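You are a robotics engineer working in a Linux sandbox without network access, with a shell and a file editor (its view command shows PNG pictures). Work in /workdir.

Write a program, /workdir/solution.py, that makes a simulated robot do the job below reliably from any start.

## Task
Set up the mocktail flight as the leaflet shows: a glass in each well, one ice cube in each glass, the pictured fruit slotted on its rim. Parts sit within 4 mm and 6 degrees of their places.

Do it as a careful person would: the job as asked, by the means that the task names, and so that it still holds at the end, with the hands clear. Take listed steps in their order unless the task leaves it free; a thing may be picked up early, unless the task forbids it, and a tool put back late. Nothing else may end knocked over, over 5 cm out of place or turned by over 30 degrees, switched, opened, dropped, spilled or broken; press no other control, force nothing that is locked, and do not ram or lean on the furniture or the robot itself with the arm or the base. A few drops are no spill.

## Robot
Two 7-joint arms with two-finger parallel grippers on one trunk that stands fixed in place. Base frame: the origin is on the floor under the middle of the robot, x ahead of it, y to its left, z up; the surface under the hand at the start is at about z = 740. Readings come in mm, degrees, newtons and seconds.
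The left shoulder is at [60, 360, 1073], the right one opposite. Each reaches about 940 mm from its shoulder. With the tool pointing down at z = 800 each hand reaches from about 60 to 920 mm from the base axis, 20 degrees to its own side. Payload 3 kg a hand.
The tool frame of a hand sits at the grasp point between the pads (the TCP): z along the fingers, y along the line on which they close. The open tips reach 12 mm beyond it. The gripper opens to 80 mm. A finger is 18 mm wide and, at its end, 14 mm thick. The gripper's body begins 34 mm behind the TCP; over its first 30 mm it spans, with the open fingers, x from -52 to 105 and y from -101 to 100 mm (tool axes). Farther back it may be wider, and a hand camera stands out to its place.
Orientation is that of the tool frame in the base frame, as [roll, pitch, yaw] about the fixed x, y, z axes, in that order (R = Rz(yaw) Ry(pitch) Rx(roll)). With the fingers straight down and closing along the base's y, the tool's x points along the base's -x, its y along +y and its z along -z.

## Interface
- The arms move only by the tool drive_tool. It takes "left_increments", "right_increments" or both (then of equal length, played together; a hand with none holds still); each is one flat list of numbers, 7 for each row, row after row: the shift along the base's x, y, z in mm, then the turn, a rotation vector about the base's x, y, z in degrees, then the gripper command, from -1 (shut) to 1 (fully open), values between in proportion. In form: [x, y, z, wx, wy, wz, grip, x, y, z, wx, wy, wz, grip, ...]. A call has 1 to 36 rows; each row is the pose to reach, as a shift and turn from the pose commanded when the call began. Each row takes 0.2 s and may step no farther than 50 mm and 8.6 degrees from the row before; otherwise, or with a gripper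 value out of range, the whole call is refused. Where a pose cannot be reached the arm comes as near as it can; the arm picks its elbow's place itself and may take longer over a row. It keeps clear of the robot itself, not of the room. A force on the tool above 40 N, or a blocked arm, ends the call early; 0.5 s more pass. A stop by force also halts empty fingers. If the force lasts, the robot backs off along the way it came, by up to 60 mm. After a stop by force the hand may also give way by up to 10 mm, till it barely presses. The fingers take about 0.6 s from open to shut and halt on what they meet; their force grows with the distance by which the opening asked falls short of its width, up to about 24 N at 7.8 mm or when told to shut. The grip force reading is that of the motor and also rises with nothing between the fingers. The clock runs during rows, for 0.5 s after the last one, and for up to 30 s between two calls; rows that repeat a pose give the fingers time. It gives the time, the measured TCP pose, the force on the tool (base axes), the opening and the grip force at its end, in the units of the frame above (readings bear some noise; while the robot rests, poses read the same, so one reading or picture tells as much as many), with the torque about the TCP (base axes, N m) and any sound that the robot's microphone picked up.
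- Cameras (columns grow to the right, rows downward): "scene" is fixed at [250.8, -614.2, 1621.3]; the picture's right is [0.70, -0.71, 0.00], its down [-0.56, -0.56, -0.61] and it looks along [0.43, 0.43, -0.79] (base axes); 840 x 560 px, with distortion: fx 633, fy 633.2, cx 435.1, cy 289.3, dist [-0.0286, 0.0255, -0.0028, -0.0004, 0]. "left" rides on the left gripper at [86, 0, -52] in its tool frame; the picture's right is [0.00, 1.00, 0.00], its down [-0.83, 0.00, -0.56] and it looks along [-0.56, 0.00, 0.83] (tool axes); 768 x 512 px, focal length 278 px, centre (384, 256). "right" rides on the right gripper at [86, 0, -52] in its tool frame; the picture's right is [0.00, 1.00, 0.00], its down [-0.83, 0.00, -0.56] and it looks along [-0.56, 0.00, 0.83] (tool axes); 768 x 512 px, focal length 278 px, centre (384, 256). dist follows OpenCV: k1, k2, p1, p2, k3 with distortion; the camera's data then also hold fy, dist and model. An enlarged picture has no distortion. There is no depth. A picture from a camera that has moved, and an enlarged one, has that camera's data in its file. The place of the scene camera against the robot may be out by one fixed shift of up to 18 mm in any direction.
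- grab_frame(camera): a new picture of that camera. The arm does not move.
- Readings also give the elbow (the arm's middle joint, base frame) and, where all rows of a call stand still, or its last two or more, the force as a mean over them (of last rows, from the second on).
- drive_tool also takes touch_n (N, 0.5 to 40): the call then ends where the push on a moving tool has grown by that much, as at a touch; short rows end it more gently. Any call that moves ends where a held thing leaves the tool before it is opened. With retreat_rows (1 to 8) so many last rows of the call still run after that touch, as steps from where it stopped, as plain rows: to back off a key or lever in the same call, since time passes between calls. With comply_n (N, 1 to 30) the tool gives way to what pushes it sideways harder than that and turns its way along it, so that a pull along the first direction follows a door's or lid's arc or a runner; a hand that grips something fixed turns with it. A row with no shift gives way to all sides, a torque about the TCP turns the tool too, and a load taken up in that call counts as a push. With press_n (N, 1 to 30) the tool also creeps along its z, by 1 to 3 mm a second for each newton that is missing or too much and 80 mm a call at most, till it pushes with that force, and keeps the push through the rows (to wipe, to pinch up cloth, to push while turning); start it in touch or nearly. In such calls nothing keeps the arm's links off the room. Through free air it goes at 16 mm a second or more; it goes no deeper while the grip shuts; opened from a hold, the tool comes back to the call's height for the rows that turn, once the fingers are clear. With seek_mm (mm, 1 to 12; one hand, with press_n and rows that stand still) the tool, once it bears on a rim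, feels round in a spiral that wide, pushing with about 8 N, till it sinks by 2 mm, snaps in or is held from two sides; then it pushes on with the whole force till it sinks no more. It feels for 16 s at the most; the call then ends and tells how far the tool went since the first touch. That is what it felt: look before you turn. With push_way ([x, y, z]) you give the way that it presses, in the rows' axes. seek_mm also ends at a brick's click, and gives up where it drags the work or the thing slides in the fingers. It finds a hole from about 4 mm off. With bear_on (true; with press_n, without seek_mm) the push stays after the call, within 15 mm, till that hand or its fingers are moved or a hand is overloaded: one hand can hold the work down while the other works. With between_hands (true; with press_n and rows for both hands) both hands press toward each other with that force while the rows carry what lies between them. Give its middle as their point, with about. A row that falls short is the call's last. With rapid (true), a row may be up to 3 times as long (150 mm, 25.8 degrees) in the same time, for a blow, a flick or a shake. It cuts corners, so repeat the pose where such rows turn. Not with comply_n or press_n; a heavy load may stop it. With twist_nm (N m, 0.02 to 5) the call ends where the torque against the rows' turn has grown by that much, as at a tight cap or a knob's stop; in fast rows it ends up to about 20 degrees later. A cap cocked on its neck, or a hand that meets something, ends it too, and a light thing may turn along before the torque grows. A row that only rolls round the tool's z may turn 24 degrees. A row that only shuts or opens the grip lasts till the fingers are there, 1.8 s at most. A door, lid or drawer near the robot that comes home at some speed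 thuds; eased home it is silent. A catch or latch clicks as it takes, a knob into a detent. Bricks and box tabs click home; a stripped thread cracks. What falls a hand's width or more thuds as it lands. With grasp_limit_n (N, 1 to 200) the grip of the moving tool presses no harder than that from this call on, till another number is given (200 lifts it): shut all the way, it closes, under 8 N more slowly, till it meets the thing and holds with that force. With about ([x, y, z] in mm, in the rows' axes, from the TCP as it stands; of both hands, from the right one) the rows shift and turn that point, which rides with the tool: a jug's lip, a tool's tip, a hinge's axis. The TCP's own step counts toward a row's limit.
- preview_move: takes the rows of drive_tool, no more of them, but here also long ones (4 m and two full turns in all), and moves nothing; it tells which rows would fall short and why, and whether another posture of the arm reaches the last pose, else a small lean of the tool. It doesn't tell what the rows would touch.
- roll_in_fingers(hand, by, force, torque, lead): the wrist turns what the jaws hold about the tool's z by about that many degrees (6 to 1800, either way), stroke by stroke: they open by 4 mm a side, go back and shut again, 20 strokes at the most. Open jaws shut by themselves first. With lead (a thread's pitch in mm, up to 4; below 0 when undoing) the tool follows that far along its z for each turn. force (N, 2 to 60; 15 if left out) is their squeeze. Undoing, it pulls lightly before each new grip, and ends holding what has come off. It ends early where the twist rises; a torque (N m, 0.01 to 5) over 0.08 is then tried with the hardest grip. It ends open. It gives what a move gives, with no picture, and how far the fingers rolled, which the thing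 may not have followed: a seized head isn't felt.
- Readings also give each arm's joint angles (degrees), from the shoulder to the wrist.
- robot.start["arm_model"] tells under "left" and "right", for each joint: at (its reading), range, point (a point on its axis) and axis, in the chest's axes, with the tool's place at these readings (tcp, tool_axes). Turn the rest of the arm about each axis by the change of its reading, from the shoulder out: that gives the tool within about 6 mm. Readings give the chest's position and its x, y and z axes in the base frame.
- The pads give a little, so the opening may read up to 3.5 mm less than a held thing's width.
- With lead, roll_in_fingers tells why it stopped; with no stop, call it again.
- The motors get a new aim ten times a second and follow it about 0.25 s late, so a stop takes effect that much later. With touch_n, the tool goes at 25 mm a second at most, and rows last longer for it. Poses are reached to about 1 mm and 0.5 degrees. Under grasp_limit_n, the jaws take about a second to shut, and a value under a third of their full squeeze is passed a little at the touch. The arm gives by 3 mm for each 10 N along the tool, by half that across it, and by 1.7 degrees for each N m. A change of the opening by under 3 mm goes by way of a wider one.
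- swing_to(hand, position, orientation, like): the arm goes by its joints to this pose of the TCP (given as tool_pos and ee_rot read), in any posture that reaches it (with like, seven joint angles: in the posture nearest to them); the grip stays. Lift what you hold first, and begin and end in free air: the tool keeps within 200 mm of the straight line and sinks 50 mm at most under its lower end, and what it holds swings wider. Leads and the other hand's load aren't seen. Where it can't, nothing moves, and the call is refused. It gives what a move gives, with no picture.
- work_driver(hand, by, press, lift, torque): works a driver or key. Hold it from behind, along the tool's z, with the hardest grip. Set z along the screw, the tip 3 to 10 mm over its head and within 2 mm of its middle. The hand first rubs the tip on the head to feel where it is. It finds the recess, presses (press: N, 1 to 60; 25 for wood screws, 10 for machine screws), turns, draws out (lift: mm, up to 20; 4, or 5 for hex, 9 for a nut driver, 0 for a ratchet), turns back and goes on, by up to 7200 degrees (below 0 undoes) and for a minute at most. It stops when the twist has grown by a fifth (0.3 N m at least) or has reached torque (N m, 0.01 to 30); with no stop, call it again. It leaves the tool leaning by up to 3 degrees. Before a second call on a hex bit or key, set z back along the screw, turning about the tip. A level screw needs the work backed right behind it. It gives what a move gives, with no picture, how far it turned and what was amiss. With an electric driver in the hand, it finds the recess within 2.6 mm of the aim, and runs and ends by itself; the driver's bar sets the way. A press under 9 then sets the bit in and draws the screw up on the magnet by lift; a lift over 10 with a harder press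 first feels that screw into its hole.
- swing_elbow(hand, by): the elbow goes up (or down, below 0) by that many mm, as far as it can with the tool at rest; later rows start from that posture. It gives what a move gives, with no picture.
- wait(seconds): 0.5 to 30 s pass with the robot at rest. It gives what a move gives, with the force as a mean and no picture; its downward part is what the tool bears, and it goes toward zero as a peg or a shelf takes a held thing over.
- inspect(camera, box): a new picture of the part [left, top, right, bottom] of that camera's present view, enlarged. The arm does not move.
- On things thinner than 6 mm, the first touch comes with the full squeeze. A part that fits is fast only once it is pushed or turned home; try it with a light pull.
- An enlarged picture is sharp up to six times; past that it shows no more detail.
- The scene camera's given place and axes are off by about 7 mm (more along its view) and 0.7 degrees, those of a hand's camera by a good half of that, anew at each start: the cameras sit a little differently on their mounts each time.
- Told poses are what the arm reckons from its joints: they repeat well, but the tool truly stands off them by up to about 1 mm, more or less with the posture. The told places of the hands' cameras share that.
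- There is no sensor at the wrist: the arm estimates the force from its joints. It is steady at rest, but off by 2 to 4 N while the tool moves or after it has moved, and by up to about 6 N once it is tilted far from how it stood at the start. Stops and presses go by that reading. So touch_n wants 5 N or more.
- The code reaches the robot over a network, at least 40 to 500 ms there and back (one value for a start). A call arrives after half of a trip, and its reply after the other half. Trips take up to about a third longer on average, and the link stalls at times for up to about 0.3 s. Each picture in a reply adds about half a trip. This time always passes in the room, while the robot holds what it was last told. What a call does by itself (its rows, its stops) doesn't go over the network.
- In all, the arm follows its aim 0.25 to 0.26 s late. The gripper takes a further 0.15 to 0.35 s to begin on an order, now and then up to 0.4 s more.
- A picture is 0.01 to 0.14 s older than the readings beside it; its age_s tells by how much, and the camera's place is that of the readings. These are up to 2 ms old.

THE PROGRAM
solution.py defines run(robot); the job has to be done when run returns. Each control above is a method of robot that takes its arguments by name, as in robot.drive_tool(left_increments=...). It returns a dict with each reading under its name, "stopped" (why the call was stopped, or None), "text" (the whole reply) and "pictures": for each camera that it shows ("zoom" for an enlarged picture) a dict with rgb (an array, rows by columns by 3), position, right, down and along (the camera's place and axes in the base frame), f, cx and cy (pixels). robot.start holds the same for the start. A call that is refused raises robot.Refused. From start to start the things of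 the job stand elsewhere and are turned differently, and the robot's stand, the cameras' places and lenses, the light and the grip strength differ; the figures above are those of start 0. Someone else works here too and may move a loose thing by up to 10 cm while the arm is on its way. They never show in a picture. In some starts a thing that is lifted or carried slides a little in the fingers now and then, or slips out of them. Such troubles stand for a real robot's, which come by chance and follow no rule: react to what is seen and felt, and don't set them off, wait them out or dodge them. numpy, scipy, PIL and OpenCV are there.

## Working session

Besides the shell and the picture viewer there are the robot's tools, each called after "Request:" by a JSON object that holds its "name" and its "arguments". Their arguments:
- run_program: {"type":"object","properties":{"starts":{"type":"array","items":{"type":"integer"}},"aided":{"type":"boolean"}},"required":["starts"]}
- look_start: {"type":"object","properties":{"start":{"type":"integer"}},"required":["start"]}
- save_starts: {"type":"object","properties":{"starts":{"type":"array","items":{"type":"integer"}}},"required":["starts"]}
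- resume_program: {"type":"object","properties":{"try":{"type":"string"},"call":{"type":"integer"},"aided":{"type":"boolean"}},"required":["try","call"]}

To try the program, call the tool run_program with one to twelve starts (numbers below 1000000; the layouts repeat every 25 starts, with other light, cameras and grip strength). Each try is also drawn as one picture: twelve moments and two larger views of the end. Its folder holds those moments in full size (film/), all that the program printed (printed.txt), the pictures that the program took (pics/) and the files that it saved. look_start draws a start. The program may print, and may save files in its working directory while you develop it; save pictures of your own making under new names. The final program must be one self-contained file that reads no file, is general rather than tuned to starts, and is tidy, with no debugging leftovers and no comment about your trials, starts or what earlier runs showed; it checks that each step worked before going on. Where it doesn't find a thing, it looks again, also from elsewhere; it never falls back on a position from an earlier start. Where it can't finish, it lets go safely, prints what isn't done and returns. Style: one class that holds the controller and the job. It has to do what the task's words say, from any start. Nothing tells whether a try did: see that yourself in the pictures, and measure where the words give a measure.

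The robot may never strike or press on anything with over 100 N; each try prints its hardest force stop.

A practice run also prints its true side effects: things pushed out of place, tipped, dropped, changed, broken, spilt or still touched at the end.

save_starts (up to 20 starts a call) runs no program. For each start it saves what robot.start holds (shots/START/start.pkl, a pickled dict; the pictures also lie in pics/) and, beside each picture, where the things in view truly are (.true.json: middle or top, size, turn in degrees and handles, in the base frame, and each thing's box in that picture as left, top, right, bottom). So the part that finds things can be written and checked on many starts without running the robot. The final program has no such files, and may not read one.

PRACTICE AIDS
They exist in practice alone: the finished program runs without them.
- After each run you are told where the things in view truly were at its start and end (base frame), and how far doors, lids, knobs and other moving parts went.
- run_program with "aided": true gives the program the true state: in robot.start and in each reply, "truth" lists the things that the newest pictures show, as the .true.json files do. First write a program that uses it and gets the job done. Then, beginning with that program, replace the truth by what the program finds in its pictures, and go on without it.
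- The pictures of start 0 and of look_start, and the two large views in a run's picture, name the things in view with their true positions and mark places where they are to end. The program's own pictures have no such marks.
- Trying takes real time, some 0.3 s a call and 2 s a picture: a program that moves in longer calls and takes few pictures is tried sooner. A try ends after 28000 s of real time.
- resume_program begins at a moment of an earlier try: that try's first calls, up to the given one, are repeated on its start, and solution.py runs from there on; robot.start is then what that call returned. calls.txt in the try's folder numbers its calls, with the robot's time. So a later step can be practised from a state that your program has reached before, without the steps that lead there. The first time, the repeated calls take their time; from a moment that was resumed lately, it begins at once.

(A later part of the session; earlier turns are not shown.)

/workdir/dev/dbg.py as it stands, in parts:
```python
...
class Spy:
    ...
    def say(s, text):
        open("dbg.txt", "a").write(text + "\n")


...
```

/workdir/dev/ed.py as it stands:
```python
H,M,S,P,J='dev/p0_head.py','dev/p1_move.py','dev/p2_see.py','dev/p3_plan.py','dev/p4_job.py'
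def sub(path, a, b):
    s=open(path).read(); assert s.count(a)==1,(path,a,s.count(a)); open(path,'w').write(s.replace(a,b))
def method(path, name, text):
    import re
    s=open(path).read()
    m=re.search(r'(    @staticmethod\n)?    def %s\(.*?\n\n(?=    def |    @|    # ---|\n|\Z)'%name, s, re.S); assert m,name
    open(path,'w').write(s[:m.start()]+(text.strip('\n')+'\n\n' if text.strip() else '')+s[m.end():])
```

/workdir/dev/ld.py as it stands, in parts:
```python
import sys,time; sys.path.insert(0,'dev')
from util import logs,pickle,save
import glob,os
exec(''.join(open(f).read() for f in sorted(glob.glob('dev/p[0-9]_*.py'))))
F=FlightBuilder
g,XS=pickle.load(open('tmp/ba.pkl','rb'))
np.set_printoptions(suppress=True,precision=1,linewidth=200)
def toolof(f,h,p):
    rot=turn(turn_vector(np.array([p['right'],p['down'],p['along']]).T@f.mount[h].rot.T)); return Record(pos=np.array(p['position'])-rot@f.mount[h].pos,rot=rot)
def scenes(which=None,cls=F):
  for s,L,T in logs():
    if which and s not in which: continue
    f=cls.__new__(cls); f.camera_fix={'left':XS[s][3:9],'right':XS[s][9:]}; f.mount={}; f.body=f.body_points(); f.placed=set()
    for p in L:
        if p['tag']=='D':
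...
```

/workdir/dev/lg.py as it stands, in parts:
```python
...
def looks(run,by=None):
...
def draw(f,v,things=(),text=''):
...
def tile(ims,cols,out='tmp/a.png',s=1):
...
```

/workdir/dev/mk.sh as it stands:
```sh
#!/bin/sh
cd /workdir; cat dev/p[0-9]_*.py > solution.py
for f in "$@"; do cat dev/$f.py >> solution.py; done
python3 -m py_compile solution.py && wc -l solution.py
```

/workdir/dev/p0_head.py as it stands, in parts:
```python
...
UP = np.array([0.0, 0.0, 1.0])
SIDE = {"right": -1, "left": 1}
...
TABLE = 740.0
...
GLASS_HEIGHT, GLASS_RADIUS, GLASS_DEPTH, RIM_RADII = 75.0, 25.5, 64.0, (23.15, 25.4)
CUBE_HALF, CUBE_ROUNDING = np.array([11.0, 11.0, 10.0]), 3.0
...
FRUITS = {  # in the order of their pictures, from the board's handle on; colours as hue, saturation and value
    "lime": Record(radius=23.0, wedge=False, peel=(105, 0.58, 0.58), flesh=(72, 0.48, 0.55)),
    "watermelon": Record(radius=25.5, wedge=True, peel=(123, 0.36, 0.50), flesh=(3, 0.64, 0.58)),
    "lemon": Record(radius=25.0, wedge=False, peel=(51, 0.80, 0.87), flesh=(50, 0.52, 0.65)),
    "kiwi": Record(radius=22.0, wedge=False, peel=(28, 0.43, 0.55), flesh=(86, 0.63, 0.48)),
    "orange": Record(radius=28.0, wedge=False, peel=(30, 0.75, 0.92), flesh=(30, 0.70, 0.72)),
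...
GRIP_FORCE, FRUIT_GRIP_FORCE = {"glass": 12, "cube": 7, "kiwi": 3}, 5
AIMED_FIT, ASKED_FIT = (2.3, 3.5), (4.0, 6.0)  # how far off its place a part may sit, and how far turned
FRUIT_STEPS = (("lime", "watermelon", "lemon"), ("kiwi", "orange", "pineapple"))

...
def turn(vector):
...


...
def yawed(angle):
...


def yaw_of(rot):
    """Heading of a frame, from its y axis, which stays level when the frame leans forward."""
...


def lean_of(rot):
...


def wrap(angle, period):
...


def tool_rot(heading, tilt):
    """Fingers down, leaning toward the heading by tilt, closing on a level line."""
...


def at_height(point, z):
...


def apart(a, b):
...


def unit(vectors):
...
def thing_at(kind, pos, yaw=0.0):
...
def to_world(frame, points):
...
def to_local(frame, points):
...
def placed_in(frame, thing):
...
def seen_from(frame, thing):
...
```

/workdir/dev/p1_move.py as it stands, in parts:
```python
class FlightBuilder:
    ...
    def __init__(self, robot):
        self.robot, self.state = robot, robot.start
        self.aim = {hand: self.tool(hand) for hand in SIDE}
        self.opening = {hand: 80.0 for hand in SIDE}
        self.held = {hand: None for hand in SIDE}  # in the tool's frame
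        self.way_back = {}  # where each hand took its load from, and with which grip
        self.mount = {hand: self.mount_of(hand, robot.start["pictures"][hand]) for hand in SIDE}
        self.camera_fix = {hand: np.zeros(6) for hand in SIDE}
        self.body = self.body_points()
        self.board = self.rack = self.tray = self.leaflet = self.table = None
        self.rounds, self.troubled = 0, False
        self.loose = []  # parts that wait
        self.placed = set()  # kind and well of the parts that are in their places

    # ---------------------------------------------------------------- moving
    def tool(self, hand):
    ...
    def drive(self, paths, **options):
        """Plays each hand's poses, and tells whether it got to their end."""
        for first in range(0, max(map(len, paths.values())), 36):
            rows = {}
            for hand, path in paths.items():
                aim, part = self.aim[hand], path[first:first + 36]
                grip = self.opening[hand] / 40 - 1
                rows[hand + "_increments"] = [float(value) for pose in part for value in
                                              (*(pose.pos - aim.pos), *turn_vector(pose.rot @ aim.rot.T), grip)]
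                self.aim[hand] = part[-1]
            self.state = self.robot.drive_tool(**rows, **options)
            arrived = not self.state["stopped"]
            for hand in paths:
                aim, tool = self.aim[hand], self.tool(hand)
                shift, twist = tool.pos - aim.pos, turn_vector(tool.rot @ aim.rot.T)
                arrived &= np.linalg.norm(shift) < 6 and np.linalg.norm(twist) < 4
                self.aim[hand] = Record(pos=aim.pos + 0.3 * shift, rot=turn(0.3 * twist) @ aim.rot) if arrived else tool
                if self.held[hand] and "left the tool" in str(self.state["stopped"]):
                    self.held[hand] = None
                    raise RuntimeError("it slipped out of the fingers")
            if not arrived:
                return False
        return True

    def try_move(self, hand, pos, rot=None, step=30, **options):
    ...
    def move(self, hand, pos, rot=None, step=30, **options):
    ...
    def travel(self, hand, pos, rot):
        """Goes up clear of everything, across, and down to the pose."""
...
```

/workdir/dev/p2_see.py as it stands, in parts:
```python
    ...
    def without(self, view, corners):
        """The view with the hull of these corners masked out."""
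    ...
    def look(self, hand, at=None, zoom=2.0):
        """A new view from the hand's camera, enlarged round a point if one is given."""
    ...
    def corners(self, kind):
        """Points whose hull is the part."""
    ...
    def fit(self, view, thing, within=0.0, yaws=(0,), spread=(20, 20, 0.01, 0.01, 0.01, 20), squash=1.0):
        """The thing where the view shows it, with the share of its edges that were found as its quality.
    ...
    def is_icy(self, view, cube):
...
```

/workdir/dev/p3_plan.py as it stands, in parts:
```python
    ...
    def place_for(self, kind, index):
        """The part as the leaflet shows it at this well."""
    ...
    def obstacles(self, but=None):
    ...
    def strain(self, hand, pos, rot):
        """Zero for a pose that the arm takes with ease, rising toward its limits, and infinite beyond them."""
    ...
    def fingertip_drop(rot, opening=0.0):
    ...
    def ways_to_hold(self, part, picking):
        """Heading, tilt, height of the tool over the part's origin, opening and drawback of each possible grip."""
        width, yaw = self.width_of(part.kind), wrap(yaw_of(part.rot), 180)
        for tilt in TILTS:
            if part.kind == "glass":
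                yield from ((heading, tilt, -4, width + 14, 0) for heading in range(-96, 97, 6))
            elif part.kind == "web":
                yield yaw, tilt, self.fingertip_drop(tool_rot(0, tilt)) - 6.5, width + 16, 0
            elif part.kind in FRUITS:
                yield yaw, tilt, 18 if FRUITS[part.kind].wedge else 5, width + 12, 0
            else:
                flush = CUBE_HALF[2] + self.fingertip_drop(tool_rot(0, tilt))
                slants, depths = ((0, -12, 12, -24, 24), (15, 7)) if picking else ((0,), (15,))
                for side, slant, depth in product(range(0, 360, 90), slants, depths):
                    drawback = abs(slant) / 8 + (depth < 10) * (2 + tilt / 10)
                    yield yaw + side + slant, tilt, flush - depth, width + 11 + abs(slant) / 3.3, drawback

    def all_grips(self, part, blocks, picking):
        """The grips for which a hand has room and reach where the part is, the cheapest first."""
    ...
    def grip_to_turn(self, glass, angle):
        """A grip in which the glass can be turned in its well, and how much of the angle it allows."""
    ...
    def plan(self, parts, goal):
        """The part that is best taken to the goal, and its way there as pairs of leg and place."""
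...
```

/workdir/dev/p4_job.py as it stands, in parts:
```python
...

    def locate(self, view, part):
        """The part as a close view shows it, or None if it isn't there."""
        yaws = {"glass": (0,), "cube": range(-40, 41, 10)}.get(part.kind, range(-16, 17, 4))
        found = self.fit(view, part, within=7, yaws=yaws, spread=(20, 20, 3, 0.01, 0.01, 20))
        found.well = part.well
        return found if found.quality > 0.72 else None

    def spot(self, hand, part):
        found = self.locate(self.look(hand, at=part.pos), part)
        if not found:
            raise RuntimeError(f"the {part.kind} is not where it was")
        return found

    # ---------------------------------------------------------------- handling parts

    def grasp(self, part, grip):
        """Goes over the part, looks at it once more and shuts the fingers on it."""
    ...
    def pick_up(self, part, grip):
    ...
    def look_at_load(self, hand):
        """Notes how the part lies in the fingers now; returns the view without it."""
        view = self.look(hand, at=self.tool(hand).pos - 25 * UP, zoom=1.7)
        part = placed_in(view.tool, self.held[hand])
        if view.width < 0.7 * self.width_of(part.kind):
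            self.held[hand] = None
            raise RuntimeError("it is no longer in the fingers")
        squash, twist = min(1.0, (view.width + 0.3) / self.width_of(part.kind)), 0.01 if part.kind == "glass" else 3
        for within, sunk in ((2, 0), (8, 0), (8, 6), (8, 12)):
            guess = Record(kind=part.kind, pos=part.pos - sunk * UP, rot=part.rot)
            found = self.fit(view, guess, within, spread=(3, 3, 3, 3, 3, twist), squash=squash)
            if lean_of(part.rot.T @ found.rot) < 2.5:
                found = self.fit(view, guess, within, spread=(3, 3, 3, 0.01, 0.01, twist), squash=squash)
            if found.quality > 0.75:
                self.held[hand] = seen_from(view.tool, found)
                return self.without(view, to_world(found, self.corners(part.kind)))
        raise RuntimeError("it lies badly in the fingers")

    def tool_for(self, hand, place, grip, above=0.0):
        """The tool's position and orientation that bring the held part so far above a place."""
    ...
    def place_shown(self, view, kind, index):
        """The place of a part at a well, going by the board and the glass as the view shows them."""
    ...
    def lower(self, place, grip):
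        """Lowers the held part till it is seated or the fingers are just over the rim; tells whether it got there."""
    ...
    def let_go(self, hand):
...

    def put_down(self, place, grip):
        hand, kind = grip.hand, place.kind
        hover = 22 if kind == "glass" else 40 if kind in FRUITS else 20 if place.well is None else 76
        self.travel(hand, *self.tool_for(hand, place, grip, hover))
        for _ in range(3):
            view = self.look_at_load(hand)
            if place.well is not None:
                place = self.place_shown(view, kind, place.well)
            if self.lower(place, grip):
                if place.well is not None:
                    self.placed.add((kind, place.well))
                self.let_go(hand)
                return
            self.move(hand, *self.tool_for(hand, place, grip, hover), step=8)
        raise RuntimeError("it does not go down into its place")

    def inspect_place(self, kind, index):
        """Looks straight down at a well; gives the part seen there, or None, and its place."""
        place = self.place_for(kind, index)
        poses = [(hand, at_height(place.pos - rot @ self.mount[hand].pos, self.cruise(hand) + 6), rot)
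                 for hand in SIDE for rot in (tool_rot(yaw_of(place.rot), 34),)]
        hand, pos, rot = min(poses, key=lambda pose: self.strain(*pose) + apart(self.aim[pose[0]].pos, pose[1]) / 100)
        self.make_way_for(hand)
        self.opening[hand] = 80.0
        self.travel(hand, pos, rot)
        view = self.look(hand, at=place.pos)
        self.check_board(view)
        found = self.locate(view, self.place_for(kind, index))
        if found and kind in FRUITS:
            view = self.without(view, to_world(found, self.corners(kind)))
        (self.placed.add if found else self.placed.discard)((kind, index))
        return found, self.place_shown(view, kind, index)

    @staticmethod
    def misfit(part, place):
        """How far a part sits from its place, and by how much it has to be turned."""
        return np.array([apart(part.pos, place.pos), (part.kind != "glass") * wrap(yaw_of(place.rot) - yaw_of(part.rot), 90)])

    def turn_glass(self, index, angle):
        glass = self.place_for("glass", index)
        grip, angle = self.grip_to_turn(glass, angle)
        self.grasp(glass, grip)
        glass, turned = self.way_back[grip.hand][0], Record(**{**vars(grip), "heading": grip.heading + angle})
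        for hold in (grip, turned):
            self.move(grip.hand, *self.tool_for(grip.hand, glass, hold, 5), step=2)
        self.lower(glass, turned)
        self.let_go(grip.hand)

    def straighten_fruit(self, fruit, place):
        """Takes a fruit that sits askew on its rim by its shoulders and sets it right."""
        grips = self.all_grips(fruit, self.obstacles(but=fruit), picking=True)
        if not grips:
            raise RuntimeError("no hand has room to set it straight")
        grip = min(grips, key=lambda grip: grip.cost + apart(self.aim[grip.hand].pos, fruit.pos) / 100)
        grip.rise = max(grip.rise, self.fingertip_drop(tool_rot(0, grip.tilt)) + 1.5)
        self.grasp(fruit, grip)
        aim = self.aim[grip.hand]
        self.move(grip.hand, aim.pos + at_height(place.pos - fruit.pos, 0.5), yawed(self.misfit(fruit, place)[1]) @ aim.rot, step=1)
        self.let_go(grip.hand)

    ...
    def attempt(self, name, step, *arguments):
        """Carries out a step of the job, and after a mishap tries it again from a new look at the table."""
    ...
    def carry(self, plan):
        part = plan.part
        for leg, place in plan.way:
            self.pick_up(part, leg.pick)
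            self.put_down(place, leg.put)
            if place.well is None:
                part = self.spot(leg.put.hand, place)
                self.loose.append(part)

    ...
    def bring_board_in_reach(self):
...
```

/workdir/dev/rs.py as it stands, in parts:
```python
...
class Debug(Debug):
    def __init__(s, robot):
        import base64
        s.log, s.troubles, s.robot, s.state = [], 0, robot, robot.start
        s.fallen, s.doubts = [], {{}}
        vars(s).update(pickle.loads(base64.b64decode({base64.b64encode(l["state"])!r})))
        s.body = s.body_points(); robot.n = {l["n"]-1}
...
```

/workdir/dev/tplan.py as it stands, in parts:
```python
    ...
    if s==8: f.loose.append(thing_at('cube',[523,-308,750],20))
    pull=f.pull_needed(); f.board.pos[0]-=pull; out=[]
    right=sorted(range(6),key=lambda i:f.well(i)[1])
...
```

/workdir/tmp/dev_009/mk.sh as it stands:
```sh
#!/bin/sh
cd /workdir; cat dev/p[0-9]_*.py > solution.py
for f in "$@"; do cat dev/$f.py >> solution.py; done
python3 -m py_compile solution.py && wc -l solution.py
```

```bash
cd /workdir; python3 dev/rs.py 012_start37 251; cat > dev/x2.py <<'E'


class Debug(Debug):
    def build(s):
        index = 2
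        cube, place = s.inspect_place("cube", index)
        glass = s.place_for("glass", index)
        grip = s.all_grips(glass, s.obstacles(but=glass), True)[0]; hand = grip.hand
        s.grasp(glass, grip)
        rel = seen_from(s.tool(hand), cube)
        way = unit(at_height(place.pos - cube.pos, 0)); axis = np.cross(UP, way)
        s.move(hand, s.aim[hand].pos + 100 * UP, step=10)
        s.move(hand, s.aim[hand].pos + [-100, 0, 20], step=15)
        home = s.aim[hand]
        for angle in (0, 4, 7, 10, 12, 14, 16, 18, 20, 22, 24, 26, 28, 30, 32, 34, 36, 38, 40):
            ok = s.try_move(hand, home.pos, turn(axis * angle) @ home.rot)
            v = s.look(hand, at=placed_in(s.tool(hand), rel).pos)
            found = s.fit(v, placed_in(v.tool, rel), within=9, spread=(9, 9, 3, .01, .01, 3))
            d = to_world(home, to_local(v.tool, found.pos)) - to_world(home, rel.pos)
            s.robot.say(f"TILT {angle} {ok} d{d.round(2)} q{found.quality:.2f} s{found.seen:.2f}")
            if d @ way > 5: break
        s.move(hand, home.pos, home.rot); s.look(hand)
E
sh dev/mk.sh dbg xs x2
```

```text
resume at 250
1438 solution.py
```

Request:
{"name": "resume_program", "arguments": {"try": "012_start37", "call": 250, "aided": true}}

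```text
start 37: the program ran to its end; ended at 529 s after 21 calls; force stops 0; side effects: taster is still touched; picture: runs/013_start37/film.png
truly, at the start (base frame, mm): flight board middle [846.0, 17.0, 750.0], turned -86.0 degrees; tasting glass middle [689.0, 202.0, 777.0], turned -121.0 degrees; small ice cube middle [546.0, -254.0, 750.0], turned 178.0 degrees; lime wheel middle [684.0, -189.0, 785.0], turned -87.0 degrees; tasting glass middle [561.0, 293.0, 777.0], turned -179.0 degrees; small ice cube middle [895.0, -421.0, 750.0], turned -20.0 degrees; watermelon wedge middle [612.0, -192.0, 782.0], turned -87.0 degrees; tasting glass middle [669.0, 37.0, 777.0], turned -4.0 degrees; small ice cube middle [841.0, -464.0, 750.0], turned 177.0 degrees; lemon wheel middle [692.0, -359.0, 785.0], turned -87.0 degrees; tasting glass middle [643.0, -84.0, 777.0], turned 49.0 degrees; small ice cube middle [635.0, -675.0, 750.0], turned -156.0 degrees; kiwi slice middle [616.0, -277.0, 785.0], turned -87.0 degrees; tasting glass middle [616.0, 114.0, 777.0], turned -92.0 degrees; small ice cube middle [786.0, -590.0, 750.0], turned 119.0 degrees; orange wheel middle [620.0, -362.0, 785.0], turned -87.0 degrees
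truly, at the end (base frame, mm): flight board middle [846.0, 17.0, 750.0], turned -86.0 degrees; tasting glass middle [765.0, 25.0, 910.0], turned -125.0 degrees; lime wheel middle [684.0, -189.0, 785.0], turned -87.0 degrees; tasting glass middle [858.0, 113.0, 789.0], turned 139.0 degrees; small ice cube middle [895.0, -421.0, 750.0], turned -20.0 degrees; watermelon wedge middle [612.0, -192.0, 782.0], turned -87.0 degrees; tasting glass middle [875.0, -151.0, 789.0], turned -22.0 degrees; small ice cube middle [841.0, -464.0, 750.0], turned 177.0 degrees; lemon wheel middle [692.0, -359.0, 785.0], turned -87.0 degrees; tasting glass middle [870.0, -63.0, 789.0], turned 55.0 degrees; small ice cube middle [765.0, 21.0, 893.0], turned -88.0 degrees; kiwi slice middle [616.0, -277.0, 785.0], turned -87.0 degrees; tasting glass middle [882.0, -237.0, 789.0], turned -122.0 degrees; small ice cube middle [786.0, -590.0, 750.0], turned 119.0 degrees; orange wheel middle [620.0, -362.0, 785.0], turned -87.0 degrees; tasting glass middle [853.0, 201.0, 789.0], turned 43.0 degrees
```

```bash
cd /workdir; cat runs/013_start37/dbg.txt | cut -c1-150; cat > tmp/q.py <<'E'
exec(open('dev/lg.py').read())
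ims=[draw(f,v) for f,v in looks('013_start37')]
tile([ims[0],ims[2],ims[-2],ims[-1]],2,s=.8)
E
python3 tmp/q.py
```

```text
  252 check_board board q0.86 s0.38 [848.5 -19.8 759.8] y-86.1 l0.0 moved[-0.2 -0.1 -1. ] ERR[-0.1  0.6 -0.2] y-0 tilt0
  252 inspect_place cube q1.00 s1.00 [864.5  30.6 773.6] y3.7 l0.0 moved[0.1 5.2 0.8] ERR[-0.5  0.6  0.6] y-0 tilt0
  252 check_board board q0.88 s0.38 [848.5 -19.8 759.8] y-86.1 l0.0 moved[-0.  0. -0.] ERR[-0.1  0.6 -0.2] y-0 tilt0
  252 place_shown glass q0.96 s1.00 [864.8  26.  827.5] y3.9 l0.0 moved[0.3 0.7 0.8] ERR[-0.2  0.   1. ] y0 tilt0
  252 SITS cube 2 d[-0.2  4.6  0.1] a0.2 q1.00
252 t507 BUILD glass [864.  25. 827.] left h-30 t38 rise-4 c0.3
  254 spot glass q1.00 s1.00 [865.3  25.1 828.1] y3.9 l0.0 moved[ 0.9 -0.2  1.3] ERR[ 0.3 -0.9  1.6] y0 tilt0
  w51.5 q[  12.   71.   16.   59.  -16.   14. -183.]
TILT 0 True d[-0.06 -0.87 -0.1 ] q1.00 s1.00
TILT 4 True d[-0.11 -1.17 -0.12] q1.00 s1.00
TILT 7 True d[-0.12 -1.49 -0.14] q1.00 s1.00
TILT 10 True d[-0.03 -2.29 -0.13] q0.99 s1.00
TILT 12 True d[ 0.44 -9.33 -0.97] q0.91 s1.00
```

View /workdir/tmp/a.png

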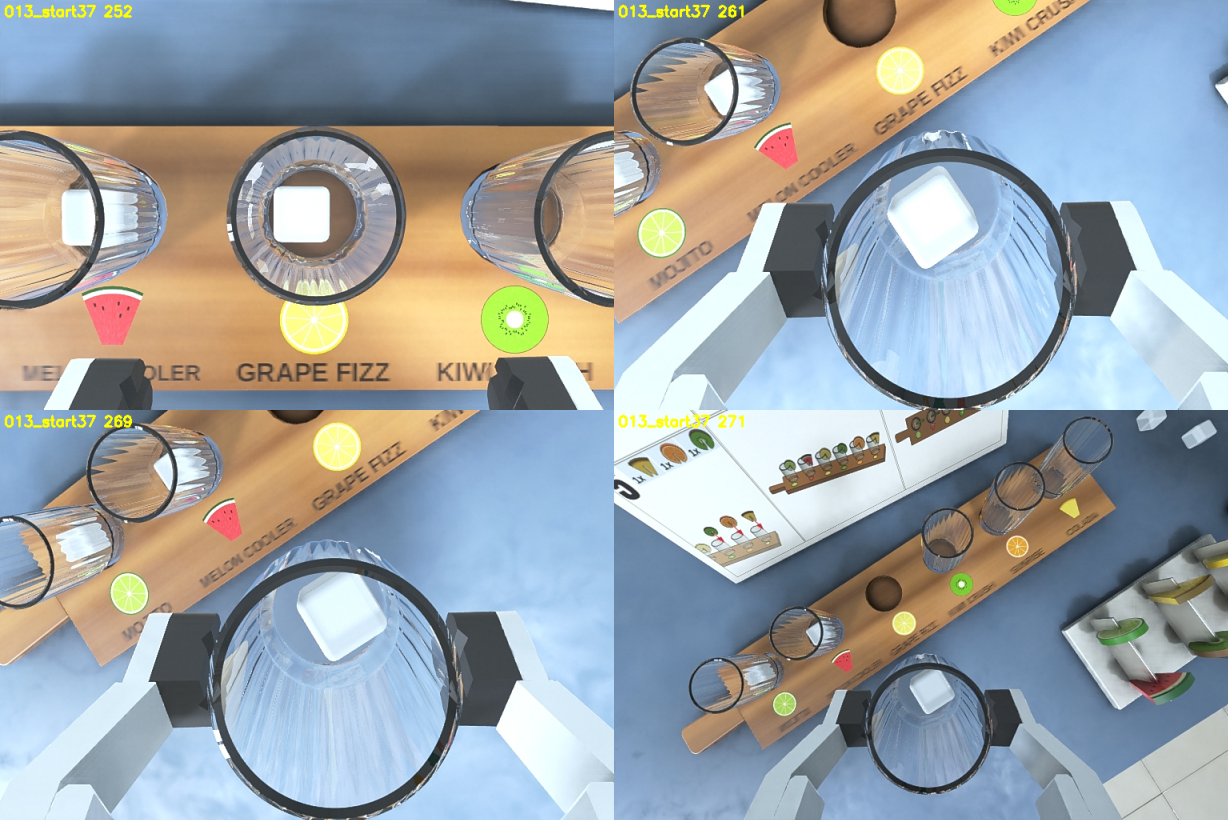

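```bash
cd /workdir; cat > dev/x2.py <<'E'


class Debug(Debug):
    def build(s):
        index = 2
        cube, place = s.inspect_place("cube", index)
        glass = s.place_for("glass", index)
        grip = s.all_grips(glass, s.obstacles(but=glass), True)[0]; hand = grip.hand
        s.grasp(glass, grip)
        rel = seen_from(s.tool(hand), place)
        s.move(hand, s.aim[hand].pos + 100 * UP, step=10)
        s.move(hand, s.aim[hand].pos + [-100, 0, 0], step=15)
        home = s.aim[hand]
        def where():
            v = s.look(hand, at=placed_in(s.tool(hand), rel).pos)
            found = s.fit(v, placed_in(v.tool, rel), within=7, yaws=range(-40, 41, 10), spread=(9, 9, .01, .01, .01, 9))
            return found.pos - placed_in(v.tool, rel).pos, found
        d, f = where()
        for base in ([0, 1, 0], [1, 0, 0]):
            for hold, angle in ((1, 9), (1, 10), (1, 10.5), (1, 11), (1, 11.5), (1, 12), (1, 12.5), (0, 11), (0, 12), (0, 13), (0, 14)):
                way = -np.sign(d @ base) * np.array(base, float); axis = np.cross(UP, way)
                path = [Record(pos=home.pos, rot=turn(axis * angle * k) @ home.rot) for k in (1/3, 2/3, 1, *[1] * hold, 2/3, 1/3, 0)]
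                ok = s.drive({hand: path})
                e, f = where()
                s.robot.say(f"PULSE way{way} hold{hold} {angle} {ok} from{d[:2].round(1)} moved {(e - d) @ way:.2f} side {(e - d) @ axis:.2f} q{f.quality:.2f} y{yaw_of(f.rot):.1f}")
                d = e
E
sh dev/mk.sh dbg xs x2
```

```text
1442 solution.py
```

Request:
{"name": "resume_program", "arguments": {"try": "012_start37", "call": 250, "aided": true}}

```text
start 37: the program ran to its end; ended at 572 s after 54 calls; force stops 0; side effects: taster is still touched; picture: runs/014_start37/film.png
truly, at the start (base frame, mm): flight board middle [846.0, 17.0, 750.0], turned -86.0 degrees; tasting glass middle [689.0, 202.0, 777.0], turned -121.0 degrees; small ice cube middle [546.0, -254.0, 750.0], turned 178.0 degrees; lime wheel middle [684.0, -189.0, 785.0], turned -87.0 degrees; tasting glass middle [561.0, 293.0, 777.0], turned -179.0 degrees; small ice cube middle [895.0, -421.0, 750.0], turned -20.0 degrees; watermelon wedge middle [612.0, -192.0, 782.0], turned -87.0 degrees; tasting glass middle [669.0, 37.0, 777.0], turned -4.0 degrees; small ice cube middle [841.0, -464.0, 750.0], turned 177.0 degrees; lemon wheel middle [692.0, -359.0, 785.0], turned -87.0 degrees; tasting glass middle [643.0, -84.0, 777.0], turned 49.0 degrees; small ice cube middle [635.0, -675.0, 750.0], turned -156.0 degrees; kiwi slice middle [616.0, -277.0, 785.0], turned -87.0 degrees; tasting glass middle [616.0, 114.0, 777.0], turned -92.0 degrees; small ice cube middle [786.0, -590.0, 750.0], turned 119.0 degrees; orange wheel middle [620.0, -362.0, 785.0], turned -87.0 degrees
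truly, at the end (base frame, mm): flight board middle [846.0, 17.0, 750.0], turned -86.0 degrees; tasting glass middle [766.0, 25.0, 888.0], turned -126.0 degrees; lime wheel middle [684.0, -189.0, 785.0], turned -87.0 degrees; tasting glass middle [858.0, 113.0, 789.0], turned 139.0 degrees; small ice cube middle [895.0, -421.0, 750.0], turned -20.0 degrees; watermelon wedge middle [612.0, -192.0, 782.0], turned -87.0 degrees; tasting glass middle [875.0, -151.0, 789.0], turned -22.0 degrees; small ice cube middle [841.0, -464.0, 750.0], turned 177.0 degrees; lemon wheel middle [692.0, -359.0, 785.0], turned -87.0 degrees; tasting glass middle [870.0, -63.0, 789.0], turned 55.0 degrees; small ice cube middle [761.0, 25.0, 872.0], turned -90.0 degrees; kiwi slice middle [616.0, -277.0, 785.0], turned -87.0 degrees; tasting glass middle [882.0, -237.0, 789.0], turned -122.0 degrees; small ice cube middle [786.0, -590.0, 750.0], turned 119.0 degrees; orange wheel middle [620.0, -362.0, 785.0], turned -87.0 degrees; tasting glass middle [853.0, 201.0, 789.0], turned 43.0 degrees
```

```bash
cd /workdir; ls runs | tail -2; grep PULSE $(ls -d runs/*_start37 | tail -1)/dbg.txt | cut -c1-150
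```

```text
013_start37
014_start37
PULSE way[-0. -1. -0.] hold1 9 True from[-0.5  3.3] moved 1.36 side -0.14 q1.00 y3.9
PULSE way[-0. -1. -0.] hold1 10 True from[-0.7  1.9] moved 2.72 side -0.10 q1.00 y3.7
PULSE way[0. 1. 0.] hold1 10.5 True from[-0.8 -0.8] moved 4.28 side -0.25 q1.00 y3.4
PULSE way[-0. -1. -0.] hold1 11 True from[-0.5  3.5] moved 7.85 side -0.04 q0.97 y3.0
PULSE way[0. 1. 0.] hold1 11.5 True from[-0.6 -4.4] moved 7.91 side -0.58 q1.00 y0.7
PULSE way[-0. -1. -0.] hold1 12 True from[-0.   3.5] moved 8.66 side 0.03 q0.91 y-2.5
PULSE way[0. 1. 0.] hold1 12.5 True from[ 0.  -5.1] moved 8.79 side -0.19 q1.00 y-0.7
PULSE way[-0. -1. -0.] hold0 11 True from[0.2 3.7] moved 2.53 side -0.08 q1.00 y-0.8
PULSE way[-0. -1. -0.] hold0 12 True from[0.1 1.1] moved 6.03 side -0.25 q0.97 y-1.5
PULSE way[0. 1. 0.] hold0 13 True from[-0.1 -4.9] moved 8.47 side -0.47 q1.00 y-1.7
PULSE way[-0. -1. -0.] hold0 14 True from[0.4 3.6] moved 8.72 side -0.29 q0.91 y-2.5
PULSE way[-1. -0. -0.] hold1 9 True from[ 0.1 -5.1] moved 0.05 side -0.06 q0.97 y-2.6
PULSE way[-1. -0. -0.] hold1 10 True from[ 0.  -5.1] moved 0.09 side -0.12 q0.97 y-2.7
PULSE way[1. 0. 0.] hold1 10.5 True from[-0.1 -5. ] moved 1.32 side 0.49 q0.95 y-3.1
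PULSE way[-1. -0. -0.] hold1 11 True from[ 1.2 -4.5] moved 1.97 side -0.00 q0.97 y-2.5
PULSE way[1. 0. 0.] hold1 11.5 True from[-0.7 -4.5] moved 3.29 side 0.73 q0.90 y-2.3
PULSE way[-1. -0. -0.] hold1 12 True from[ 2.6 -3.7] moved 5.83 side -1.65 q1.00 y0.3
PULSE way[1. 0. 0.] hold1 12.5 True from[-3.3 -2.1] moved 8.02 side 1.10 q0.89 y-1.0
PULSE way[-1. -0. -0.] hold0 11 True from[ 4.8 -1. ] moved 2.11 side 0.09 q0.95 y-1.1
PULSE way[-1. -0. -0.] hold0 12 True from[ 2.6 -1.1] moved 6.21 side 0.29 q1.00 y-0.3
PULSE way[1. 0. 0.] hold0 13 True from[-3.6 -1.4] moved 8.47 side 0.45 q0.89 y-1.3
PULSE way[-1. -0. -0.] hold0 14 True from[ 4.9 -0.9] moved 8.78 side -0.01 q1.00 y-0.1
```

```bash
cd /workdir; cat > tmp/q.py <<'E'
import re,glob,numpy as np
R=[]
for d in sorted(glob.glob('runs/01[0-2]*')):
    try: L=open(d+'/dbg.txt').read().split('\n')
    except OSError: continue
    cur=None
    for l in L:
        m=re.match(r'\d+ t\d+ PICK\w* cube \[(.*)\] (\w+) h(\S+) t(\d+) rise(\S+)',l)
        if m: cur=dict(run=d[5:],hand=m[2],h=float(m[3]),tilt=int(m[4]),rise=float(m[5]),z0=m[1].split()[2])
        if cur is None: continue
        m=re.match(r'\s+\d+ spot cube .* y(\S+) l',l)
        if m: cur['slant']=round((cur['h']-float(m[1])+45)%90-45)
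        m=re.match(r'\s+(\d+) look_at_load cube q(\S+) s(\S+) .* l(\S+) moved\[(.*?)\](.*)',l)
        if m: cur.setdefault('lean',[]).append(float(m[4])); cur['mv']=m[5]; cur['n']=m[1]; cur['tt']=m[6][-6:]; cur['s']=m[3]
        m=re.match(r'\s+\d+ let go at \[(.*?)\] .* w(\S+)',l)
        if m: cur['z']=float(m[1].split()[2]); cur['w']=m[2]
        m=re.match(r'\s+(\d+) SITS cube (\d) d\[(.*)\] a(\S+) q(\S+)',l)
        if m:
            v=np.array(m[3].split(),float); cur.update(off=np.hypot(*v[:2]),a=float(m[4]),q=float(m[5]),d=v[:2]); R.append(cur); cur=None
for r in sorted(R,key=lambda r:-r['off']):
    if r['off']>1.9 or r['q']<.9 or abs(r['a'])>6 or abs(r['slant'])>5: print(r['run'],r['n'],r['hand'][0],'t',r['tilt'],r['rise'],r['z0'],'sl',r['slant'],'w',r['w'],r['tt'],r['lean'],'s',r['s'],'mv',r['mv'],'->',r['d'],r['a'],r['q'])
E
python3 tmp/q.py
```

```text
012_start35 370 r t 29 10.0 751. sl 0 w 21.9  [0.1, 0.1] s 0.42 mv  0.4  0.  -0.  -> [-0.6  4.7] 9.5 0.8
012_start37 225 r t 38 10.0 750. sl 0 w 21.8  tilt0 [0.4, 0.1] s 0.43 mv -0.1  0.  -0.6 -> [-0.4  4.4] -4.5 1.0
010_start29 298 l t 29 10.0 751. sl 0 w 21.8  tilt0 [0.5, 0.1] s 0.43 mv  3.  -0.3  0.7 -> [-0.3 -4.3] 2.6 1.0
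010_start29 360 r t 6 16.0 754. sl 1 w 21.8  [1.1, 0.5] s 0.56 mv  0.5 -0.  -0.5 -> [1.5 3.3] 0.3 1.0
010_start32 218 l t 29 10.0 751. sl 0 w 21.7  tilt0 [0.4, 0.5] s 0.41 mv -0.   0.  -0.2 -> [-3.6 -0.4] 1.5 1.0
012_start34 287 r t 38 10.0 750. sl -12 w 21.8  tilt0 [1.5, 0.1] s 0.47 mv 3.  1.7 0.5 -> [ 3.6 -0.3] 0.2 1.0
012_start30 160 l t 42 10.0 750. sl 13 w 21.7  tilt0 [3.4] s 0.48 mv  1.7 -2.1  4.  -> [-3.4 -0.8] -32.3 1.0
012_start29 283 r t 0 15.0 754. sl 0 w 21.4  tilt0 [2.2, 0.2] s 0.56 mv  0.4  0.  -0.4 -> [ 3.4 -0.4] 1.4 1.0
012_start29 264 r t 6 16.0 754. sl 2 w 21.4  [1.1, 0.1] s 0.59 mv  0.9  0.1 -3.  -> [-3.4 -0.2] 0.0 1.0
012_start30 253 r t 12 9.0 750. sl 0 w 22.0  [0.6, 0.1, 3.6] s 0.61 mv  7.2  2.2 -1.4 -> [ 1.3 -3. ] 28.5 0.77
010_start32 269 r t 24 10.0 750. sl 0 w 21.8  tilt0 [0.4, 0.4] s 0.42 mv  0.8 -0.  -0.  -> [ 0.4 -3.1] 1.8 0.8
010_start29 344 r t 18 17.0 754. sl 0 w 21.8  tilt0 [0.5, 0.4] s 0.58 mv  1.3 -0.1 -0.5 -> [0.  3.1] -0.3 1.0
010_start29 376 r t 0 15.0 754. sl 0 w 21.8  tilt0 [0.5, 0.3] s 0.56 mv  1.2 -0.   0.  -> [1.  2.9] 0.5 1.0
012_start26 278 r t 34 10.0 750. sl -12 w 21.8  tilt3 [0.8, 0.4] s 0.39 mv 1.9 0.2 1.  -> [-1.6  2.6] 23.1 1.0
010_start32 285 r t 24 10.0 754. sl -12 w 21.8  [0.9, 0.2] s 0.49 mv  0.7  0.  -3.8 -> [3.  0.1] -0.5 1.0
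010_start29 315 r t 29 10.0 750. sl 3 w 21.8  tilt0 [0.3, 0.2] s 0.44 mv  1.7 -0.2  0.4 -> [-2.6 -0.8] 9.6 1.0
010_start32 185 l t 29 10.0 750. sl 0 w 21.8  tilt0 [0.2, 0.1] s 0.41 mv  0.2  0.  -0.1 -> [ 2.6 -0.3] -2.6 1.0
012_start35 197 l t 42 10.0 750. sl 0 w 21.9  tilt0 [0.5, 0.2] s 0.46 mv -0.1  0.  -0.3 -> [2.2 0.8] -18.4 0.85
012_start39 196 r t 34 10.0 750. sl 0 w 21.9  tilt0 [0.9, 0.2] s 0.40 mv  0.1  0.  -1.3 -> [0.6 2. ] -0.5 1.0
010_start29 265 l t 29 10.0 750. sl 2 w 21.8  tilt0 [0.3, 0.3] s 0.42 mv  3.1 -0.3  0.3 -> [-1.7 -1.1] 0.4 1.0
010_start25 223 r t 29 10.0 754. sl 1 w 21.8  tilt0 [0.2, 0.3] s 0.40 mv -0.6  0.2 -0.8 -> [2.  0.3] -0.2 1.0
012_start30 215 r t 29 10.0 750. sl 0 w 21.7  tilt1 [0.4, 0.3] s 0.38 mv  0.5  0.2 -0.5 -> [-2.   0.2] 0.8 1.0
012_start36 215 r t 29 10.0 750. sl 0 w 21.7  [0.3, 0.1] s 0.44 mv 2.4 0.2 1.7 -> [-0.8  1.8] 38.3 1.0
012_start35 317 r t 38 10.0 750. sl 24 w 21.9  tilt0 [0.9, 0.2] s 0.60 mv 3.1 2.2 1.1 -> [1.7 0.3] -18.3 1.0
010_start32 301 r t 6 8.0 754. sl -23 w 22.0  tilt1 [1.5, 0.5] s 0.39 mv -3.9 -0.3 -0.9 -> [-1.  -1.3] 12.0 0.83
010_start25 158 l t 42 10.0 750. sl 12 w 21.8  [1.1, 0.1] s 0.42 mv -1.1  0.3  1.  -> [0.1 1.5] -0.2 1.0
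012_start28 280 r t 38 10.0 750. sl -24 w 21.7  [0.3, 0.1] s 0.38 mv -1.9 -0.1 -0.2 -> [ 0.5 -0.9] -0.3 1.0
012_start30 304 r t 34 10.0 750. sl 12 w 22.0  tilt0 [0.3, 0.2] s 0.39 mv  0.4  0.1 -0.1 -> [ 0.7 -0.4] 0.0 1.0
012_start31 155 l t 24 10.0 750. sl -12 w 21.8  tilt0 [0.4, 0.1, 0.6, 0.1] s 0.59 mv  5.6 -0.  -0.3 -> [-0.8 -0. ] 0.4 1.0
012_start39 136 l t 29 10.0 750. sl 14 w 21.8  tilt0 [2.4, 0.2, 0.3] s 0.44 mv -4.2  0.  -0.6 -> [ 0.1 -0.7] -0.3 1.0
012_start27 160 l t 29 10.0 750. sl -12 w 21.8  tilt0 [0.5, 0.3] s 0.38 mv -0.6 -0.1 -0.2 -> [ 0.4 -0.2] -0.7 1.0
012_start26 316 r t 24 10.0 750. sl -14 w 21.8  tilt0 [0.3, 0.3] s 0.42 mv  0.2  0.  -0.8 -> [0.3 0.3] -0.1 1.0
012_start39 215 r t 29 10.0 750. sl -12 w 21.8  [1.1, 0.3] s 0.42 mv -3.7  0.  -0.5 -> [-0.4  0.1] 0.0 1.0
012_start31 216 r t 12 17.0 750. sl -12 w 21.6  tilt0 [1.5, 0.2] s 0.59 mv  1.6  0.1 -0.7 -> [0.  0.4] -0.1 1.0
012_start33 242 r t 18 9.0 750. sl -25 w 21.9  tilt0 [0.7, 0.3] s 0.51 mv  2.   0.5 -2.2 -> [0.2 0.1] 0.2 1.0
```

```bash
cd /workdir; cat > tmp/e.py <<'E'
exec(open('dev/ed.py').read())
sub(H,'''AIMED_FIT, ASKED_FIT = (2.3, 3.5), (4.0, 6.0)  # how far off its place a part may sit, and how far turned
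''','''# How far off its place a part may sit and how far turned, and from where on it is set right.
ASKED_FIT, AIMED_FIT, FRUIT_AIMED_FIT = (4.0, 6.0), {"glass": (3.5, 6.0), "cube": (3.4, 4.0)}, (2.7, 3.5)
ROCKING_ANGLES = (9.0, 13.0)  # ice begins to slide in a glass between these
''')
sub(P,'18 if FRUITS[part.kind].wedge else 5','15.5 if FRUITS[part.kind].wedge else 5')
sub(P,'''                    drawback = abs(slant) / 8 + (depth < 10) * (2 + tilt / 10)
''','''                    drawback = abs(slant) / 8 + (depth < 10) * (2 + tilt / 10) + (part.well is not None) * max(0, 24 - tilt) / 4
''')
method(J,'locate','''
    def locate(self, view, part):
        """The part as a close view shows it, or None if it isn't there. A cube may lie on any face."""
        yaws = {"glass": (0,), "cube": range(-90, 90, 10)}.get(part.kind, range(-16, 17, 4))
        guesses = [part]
        if part.kind == "cube":
            guesses = [Record(kind="cube", pos=part.pos, rot=yawed(yaw_of(part.rot)) @ turn([0, tip, 0])) for tip in (0, 90)]
        fits = [self.fit(view, guess, within=7, yaws=yaws, spread=(20, 20, 3, 0.01, 0.01, 20)) for guess in guesses]
        found = max(fits, key=lambda fit: fit.quality)
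        found.well = part.well
        return found if found.quality > 0.72 else None
''')
sub(J,'''            if lean_of(part.rot.T @ found.rot) < 2.5:''','''            if lean_of(part.rot.T @ found.rot) < (4.5 if part.kind == "cube" else 2.5):''')
method(J,'put_down','''
    def over(self, place, grip):
        """The pose from which the held part and its place are both in view."""
        heights = {"glass": 22, "cube": 20 if place.well is None else 76}
        return self.tool_for(grip.hand, place, grip, heights.get(place.kind, 40))

    def put_down(self, place, grip):
        """Seats the held part, beginning over its place."""
        for _ in range(3):
            view = self.look_at_load(grip.hand)
            if place.well is not None:
                place = self.place_shown(view, place.kind, place.well)
            if self.lower(place, grip):
                if place.well is not None:
                    self.placed.add((place.kind, place.well))
                self.let_go(grip.hand)
                return
            self.move(grip.hand, *self.over(place, grip), step=8)
        raise RuntimeError("it does not go down into its place")
''')
sub(J,'''            self.pick_up(part, leg.pick)
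''','''            self.pick_up(part, leg.pick)
            self.travel(leg.put.hand, *self.over(place, leg.put))
''')
sub(J,'''        found = self.locate(view, self.place_for(kind, index))
        if found and kind in FRUITS:
            view = self.without(view, to_world(found, self.corners(kind)))
        (self.placed.add if found else self.placed.discard)((kind, index))
        return found, self.place_shown(view, kind, index)
''','''        found = self.locate(view, self.place_for(kind, index))
        if not found or (kind == "cube" and not self.is_icy(view, found)):
            self.placed.discard((kind, index))
            return None, place
        self.placed.add((kind, index))
        self.loose = [part for part in self.loose if apart(part.pos, found.pos) > 20]
        if kind in FRUITS:
            view = self.without(view, to_world(found, self.corners(kind)))
        return found, self.place_shown(view, kind, index)
''')
method(J,'misfit','''
    def misfit(self, part, place):
        """How far a part sits from its place, going by its glass or by its well, and by how much it has to be turned."""
        shift = max(apart(part.pos, place.pos), apart(part.pos, self.place_for(part.kind, place.well).pos))
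        return np.array([shift, (part.kind != "glass") * wrap(yaw_of(place.rot) - yaw_of(part.rot), 90)])

    def grip_in_place(self, part):
        grips = self.all_grips(part, self.obstacles(but=part), picking=True)
        if not grips:
            raise RuntimeError("no hand has room to set it right")
        return min(grips, key=lambda grip: grip.cost + apart(self.aim[grip.hand].pos, part.pos) / 100)
''')
method(J,'turn_glass','''
    def turn_glass(self, glass, angle):
        """Turns a glass in its well, and with it the cube."""
        grip, angle = self.grip_to_turn(glass, angle)
        self.grasp(glass, grip)
        glass, turned = self.way_back[grip.hand][0], Record(**{**vars(grip), "heading": grip.heading + angle})
        for hold, above in ((grip, 2.5), (turned, 2.5), (turned, 0)):
            self.move(grip.hand, *self.tool_for(grip.hand, glass, hold, above), step=2)
        self.let_go(grip.hand)

    def reseat_glass(self, glass, rock=False):
        grip, place = self.grip_in_place(glass), self.place_for("glass", glass.well)
        self.pick_up(glass, grip)
        if rock:
            self.rock_glass(grip)
        self.move(grip.hand, *self.over(place, grip), step=8)
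        self.put_down(place, grip)

    def rock_glass(self, grip):
        """Tips the held glass for a moment, again and again, till the cube in it has slid to the middle."""
        hand, rot = grip.hand, self.aim[grip.hand].rot
        angle, steepest = ROCKING_ANGLES
        pos = min((self.aim[hand].pos + [-back, 0, 10] for back in (0, 25, 50)),
                  key=lambda pos: max(self.strain(hand, pos, rot @ turn([0, tip, 0])) for tip in (-11, 11)))
        self.move(hand, pos, step=8)
        self.look_at_load(hand)
        middle = placed_in(self.held[hand], thing_at("cube", (CUBE_HALF[2] - GLASS_DEPTH) * UP))
        before = None
        for _ in range(12):
            place = placed_in(self.tool(hand), middle)
            way = at_height(place.pos - self.spot(hand, thing_at("cube", place.pos)).pos, 0)
            if np.linalg.norm(way) < 1.4:
                return
            if before is not None:
                slid = np.linalg.norm(way - before)
                angle = min(steepest, angle + (0.6 if slid < 0.9 else -0.6 if slid > 2.6 else 0))
            axis, before = angle * np.cross(UP, unit(way)), way
            if not self.drive({hand: [Record(pos=pos, rot=turn(axis * share / 3) @ rot) for share in (1, 2, 3, 3, 2, 1, 0)]}):
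                raise RuntimeError("the glass cannot be rocked")
''')
method(J,'straighten_fruit','''
    def straighten_fruit(self, fruit, place):
        """Takes a fruit that sits askew on its rim by its shoulders and sets it right."""
        grip = self.grip_in_place(fruit)
        grip.rise = max(grip.rise, self.fingertip_drop(tool_rot(0, grip.tilt)) + 1.5)
        self.grasp(fruit, grip)
        aim, angle = self.aim[grip.hand], self.misfit(fruit, place)[1]
        self.move(grip.hand, aim.pos + at_height(place.pos - fruit.pos, 0.5), yawed(angle) @ aim.rot, step=1)
        self.let_go(grip.hand)
''')
method(J,'serve','''
    def fetch(self, kind, index):
        """Brings a part to its well, unless one has come to be there by a mishap."""
        if kind in self.astray and self.inspect_place(kind, index)[0]:
            return
        if not self.placed and self.reach_cost(0) == np.inf:
            self.bring_board_in_reach()
        parts = [part for part in self.loose if part.kind == kind]
        if not parts:
            raise RuntimeError("none is to be seen")
        self.carry(self.plan(parts, self.place_for(kind, index)))

    def serve(self, kind, index):
        """Sees to it that a part is at its well, looks how it sits there and sets it right."""
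        if kind != "glass" and ("glass", index) not in self.placed:
            self.serve("glass", index)
        if (kind, index) not in self.placed:
            self.fetch(kind, index)
        for tried in range(6):
            self.sound.discard((kind, index))
            part, place = self.inspect_place(kind, index)
            if not part:
                self.astray.add(kind)
                raise RuntimeError("it did not stay in its place")
            misfit = self.misfit(part, place)
            off_place, askew = abs(misfit) > (AIMED_FIT.get(kind, FRUIT_AIMED_FIT) if tried < 3 else ASKED_FIT)
            if not (off_place or askew):
                self.sound.add((kind, index))
                return
            if kind in FRUITS:
                self.straighten_fruit(part, place)
            elif kind == "glass":
                self.reseat_glass(part)
            elif off_place:
                self.reseat_glass(self.place_for("glass", index), rock=True)
            else:
                self.turn_glass(self.place_for("glass", index), misfit[1])
        raise RuntimeError("it will not sit straight")
''')
sub(J,'''            if not found:
                raise RuntimeError("the glass is not to be seen in its well")
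''','''            if not found:
                self.placed.discard(("glass", index))
                self.astray.add("glass")
                raise RuntimeError("the glass is not to be seen in its well")
''')
sub(M,'''        self.placed = set()  # kind and well of the parts that are in their places
''','''        self.placed, self.sound = set(), set()  # kind and well of the parts that are in place, and seen to sit well
        self.astray = set()  # kinds of which a part was lost on the way
''')
sub(M,'''                    self.held[hand] = None
                    raise RuntimeError("it slipped out of the fingers")
            if not arrived:
                return False
        return True
''','''                    self.note_loss(hand)
            if not arrived:
                return False
        return True

    def note_loss(self, hand):
        kind, self.held[hand] = self.held[hand].kind, None
        self.astray.add(kind)
        raise RuntimeError(f"the {kind} slipped out of the fingers")
''')
sub(J,'''            self.held[hand] = None
            raise RuntimeError("it is no longer in the fingers")
''','''            self.note_loss(hand)
''')
method(P,'pull_needed','''
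    def reach_cost(self, pull):
        """The strain at the worst well, were the board so much nearer."""
        places = [self.place_for(kind, index) for index, fruit in enumerate(FRUITS) for kind in ("cube", fruit)]
        poses = [(at_height(place.pos, TABLE + 100) - [pull, 0, 0], tool_rot(yaw_of(place.rot), 38)) for place in places]
        return max(min(self.strain(hand, *pose) for hand in SIDE) for pose in poses)

    def pull_needed(self):
        """How far the board has to come toward the robot for every well to be in easy reach."""
        if self.reach_cost(0) < 1.6:
            return 0
        return next((pull for pull in range(15, 91, 3) if self.reach_cost(pull) < (1.0 if pull < 45 else np.inf)), 45)
''')
E
python3 tmp/e.py; sed -i 's/s.fallen, s.doubts = \[\], {{}}/s.astray, s.sound = set(), set()/' dev/rs.py; python3 dev/rs.py 012_start37 251
cat > dev/x2.py <<'E'


class Debug(Debug):
    def build(s):
        s.attempt("cube", s.serve, "cube", 2)
        glass = s.place_for("glass", 2); s.turn_glass(glass, 40); s.attempt("cube", s.serve, "cube", 2)
        s.inspect_place("cube", 3);  s.inspect_place("kiwi", 3)
        grip = s.grip_in_place(glass); hand = grip.hand; s.pick_up(glass, grip)
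        middle = placed_in(s.held[hand], thing_at("cube", (CUBE_HALF[2] - GLASS_DEPTH) * UP))
        s.move(hand, s.aim[hand].pos, turn([5, 0, 0]) @ s.aim[hand].rot)
        for k in range(3):
            s.spot(hand, thing_at("cube", placed_in(s.tool(hand), middle).pos)); s.robot.wait(seconds=10)
E
sh dev/mk.sh dbg xs x2
```

```text
resume at 250
1498 solution.py
```

Request:
{"name": "resume_program", "arguments": {"try": "012_start37", "call": 250, "aided": true}}

```text
start 37: the program ran to its end; ended at 639 s after 70 calls; force stops 0; side effects: taster is still touched; picture: runs/015_start37/film.png
truly, at the start (base frame, mm): flight board middle [846.0, 17.0, 750.0], turned -86.0 degrees; tasting glass middle [689.0, 202.0, 777.0], turned -121.0 degrees; small ice cube middle [546.0, -254.0, 750.0], turned 178.0 degrees; lime wheel middle [684.0, -189.0, 785.0], turned -87.0 degrees; tasting glass middle [561.0, 293.0, 777.0], turned -179.0 degrees; small ice cube middle [895.0, -421.0, 750.0], turned -20.0 degrees; watermelon wedge middle [612.0, -192.0, 782.0], turned -87.0 degrees; tasting glass middle [669.0, 37.0, 777.0], turned -4.0 degrees; small ice cube middle [841.0, -464.0, 750.0], turned 177.0 degrees; lemon wheel middle [692.0, -359.0, 785.0], turned -87.0 degrees; tasting glass middle [643.0, -84.0, 777.0], turned 49.0 degrees; small ice cube middle [635.0, -675.0, 750.0], turned -156.0 degrees; kiwi slice middle [616.0, -277.0, 785.0], turned -87.0 degrees; tasting glass middle [616.0, 114.0, 777.0], turned -92.0 degrees; small ice cube middle [786.0, -590.0, 750.0], turned 119.0 degrees; orange wheel middle [620.0, -362.0, 785.0], turned -87.0 degrees
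truly, at the end (base frame, mm): flight board middle [846.0, 17.0, 750.0], turned -86.0 degrees; tasting glass middle [865.0, 29.0, 826.0], turned -125.0 degrees; lime wheel middle [684.0, -189.0, 785.0], turned -87.0 degrees; tasting glass middle [858.0, 113.0, 789.0], turned 139.0 degrees; small ice cube middle [895.0, -421.0, 750.0], turned -20.0 degrees; watermelon wedge middle [612.0, -192.0, 782.0], turned -87.0 degrees; tasting glass middle [875.0, -151.0, 789.0], turned -22.0 degrees; small ice cube middle [841.0, -464.0, 750.0], turned 177.0 degrees; tasting glass middle [870.0, -63.0, 789.0], turned 55.0 degrees; small ice cube middle [866.0, 29.0, 810.0], turned -86.0 degrees; kiwi slice middle [616.0, -277.0, 785.0], turned -87.0 degrees; tasting glass middle [882.0, -237.0, 789.0], turned -122.0 degrees; orange wheel middle [620.0, -362.0, 785.0], turned -87.0 degrees; tasting glass middle [853.0, 201.0, 789.0], turned 43.0 degrees; small ice cube middle [858.0, 113.0, 773.0], turned -86.0 degrees; pineapple wedge middle [688.0, -274.0, 782.0], turned -87.0 degrees
```

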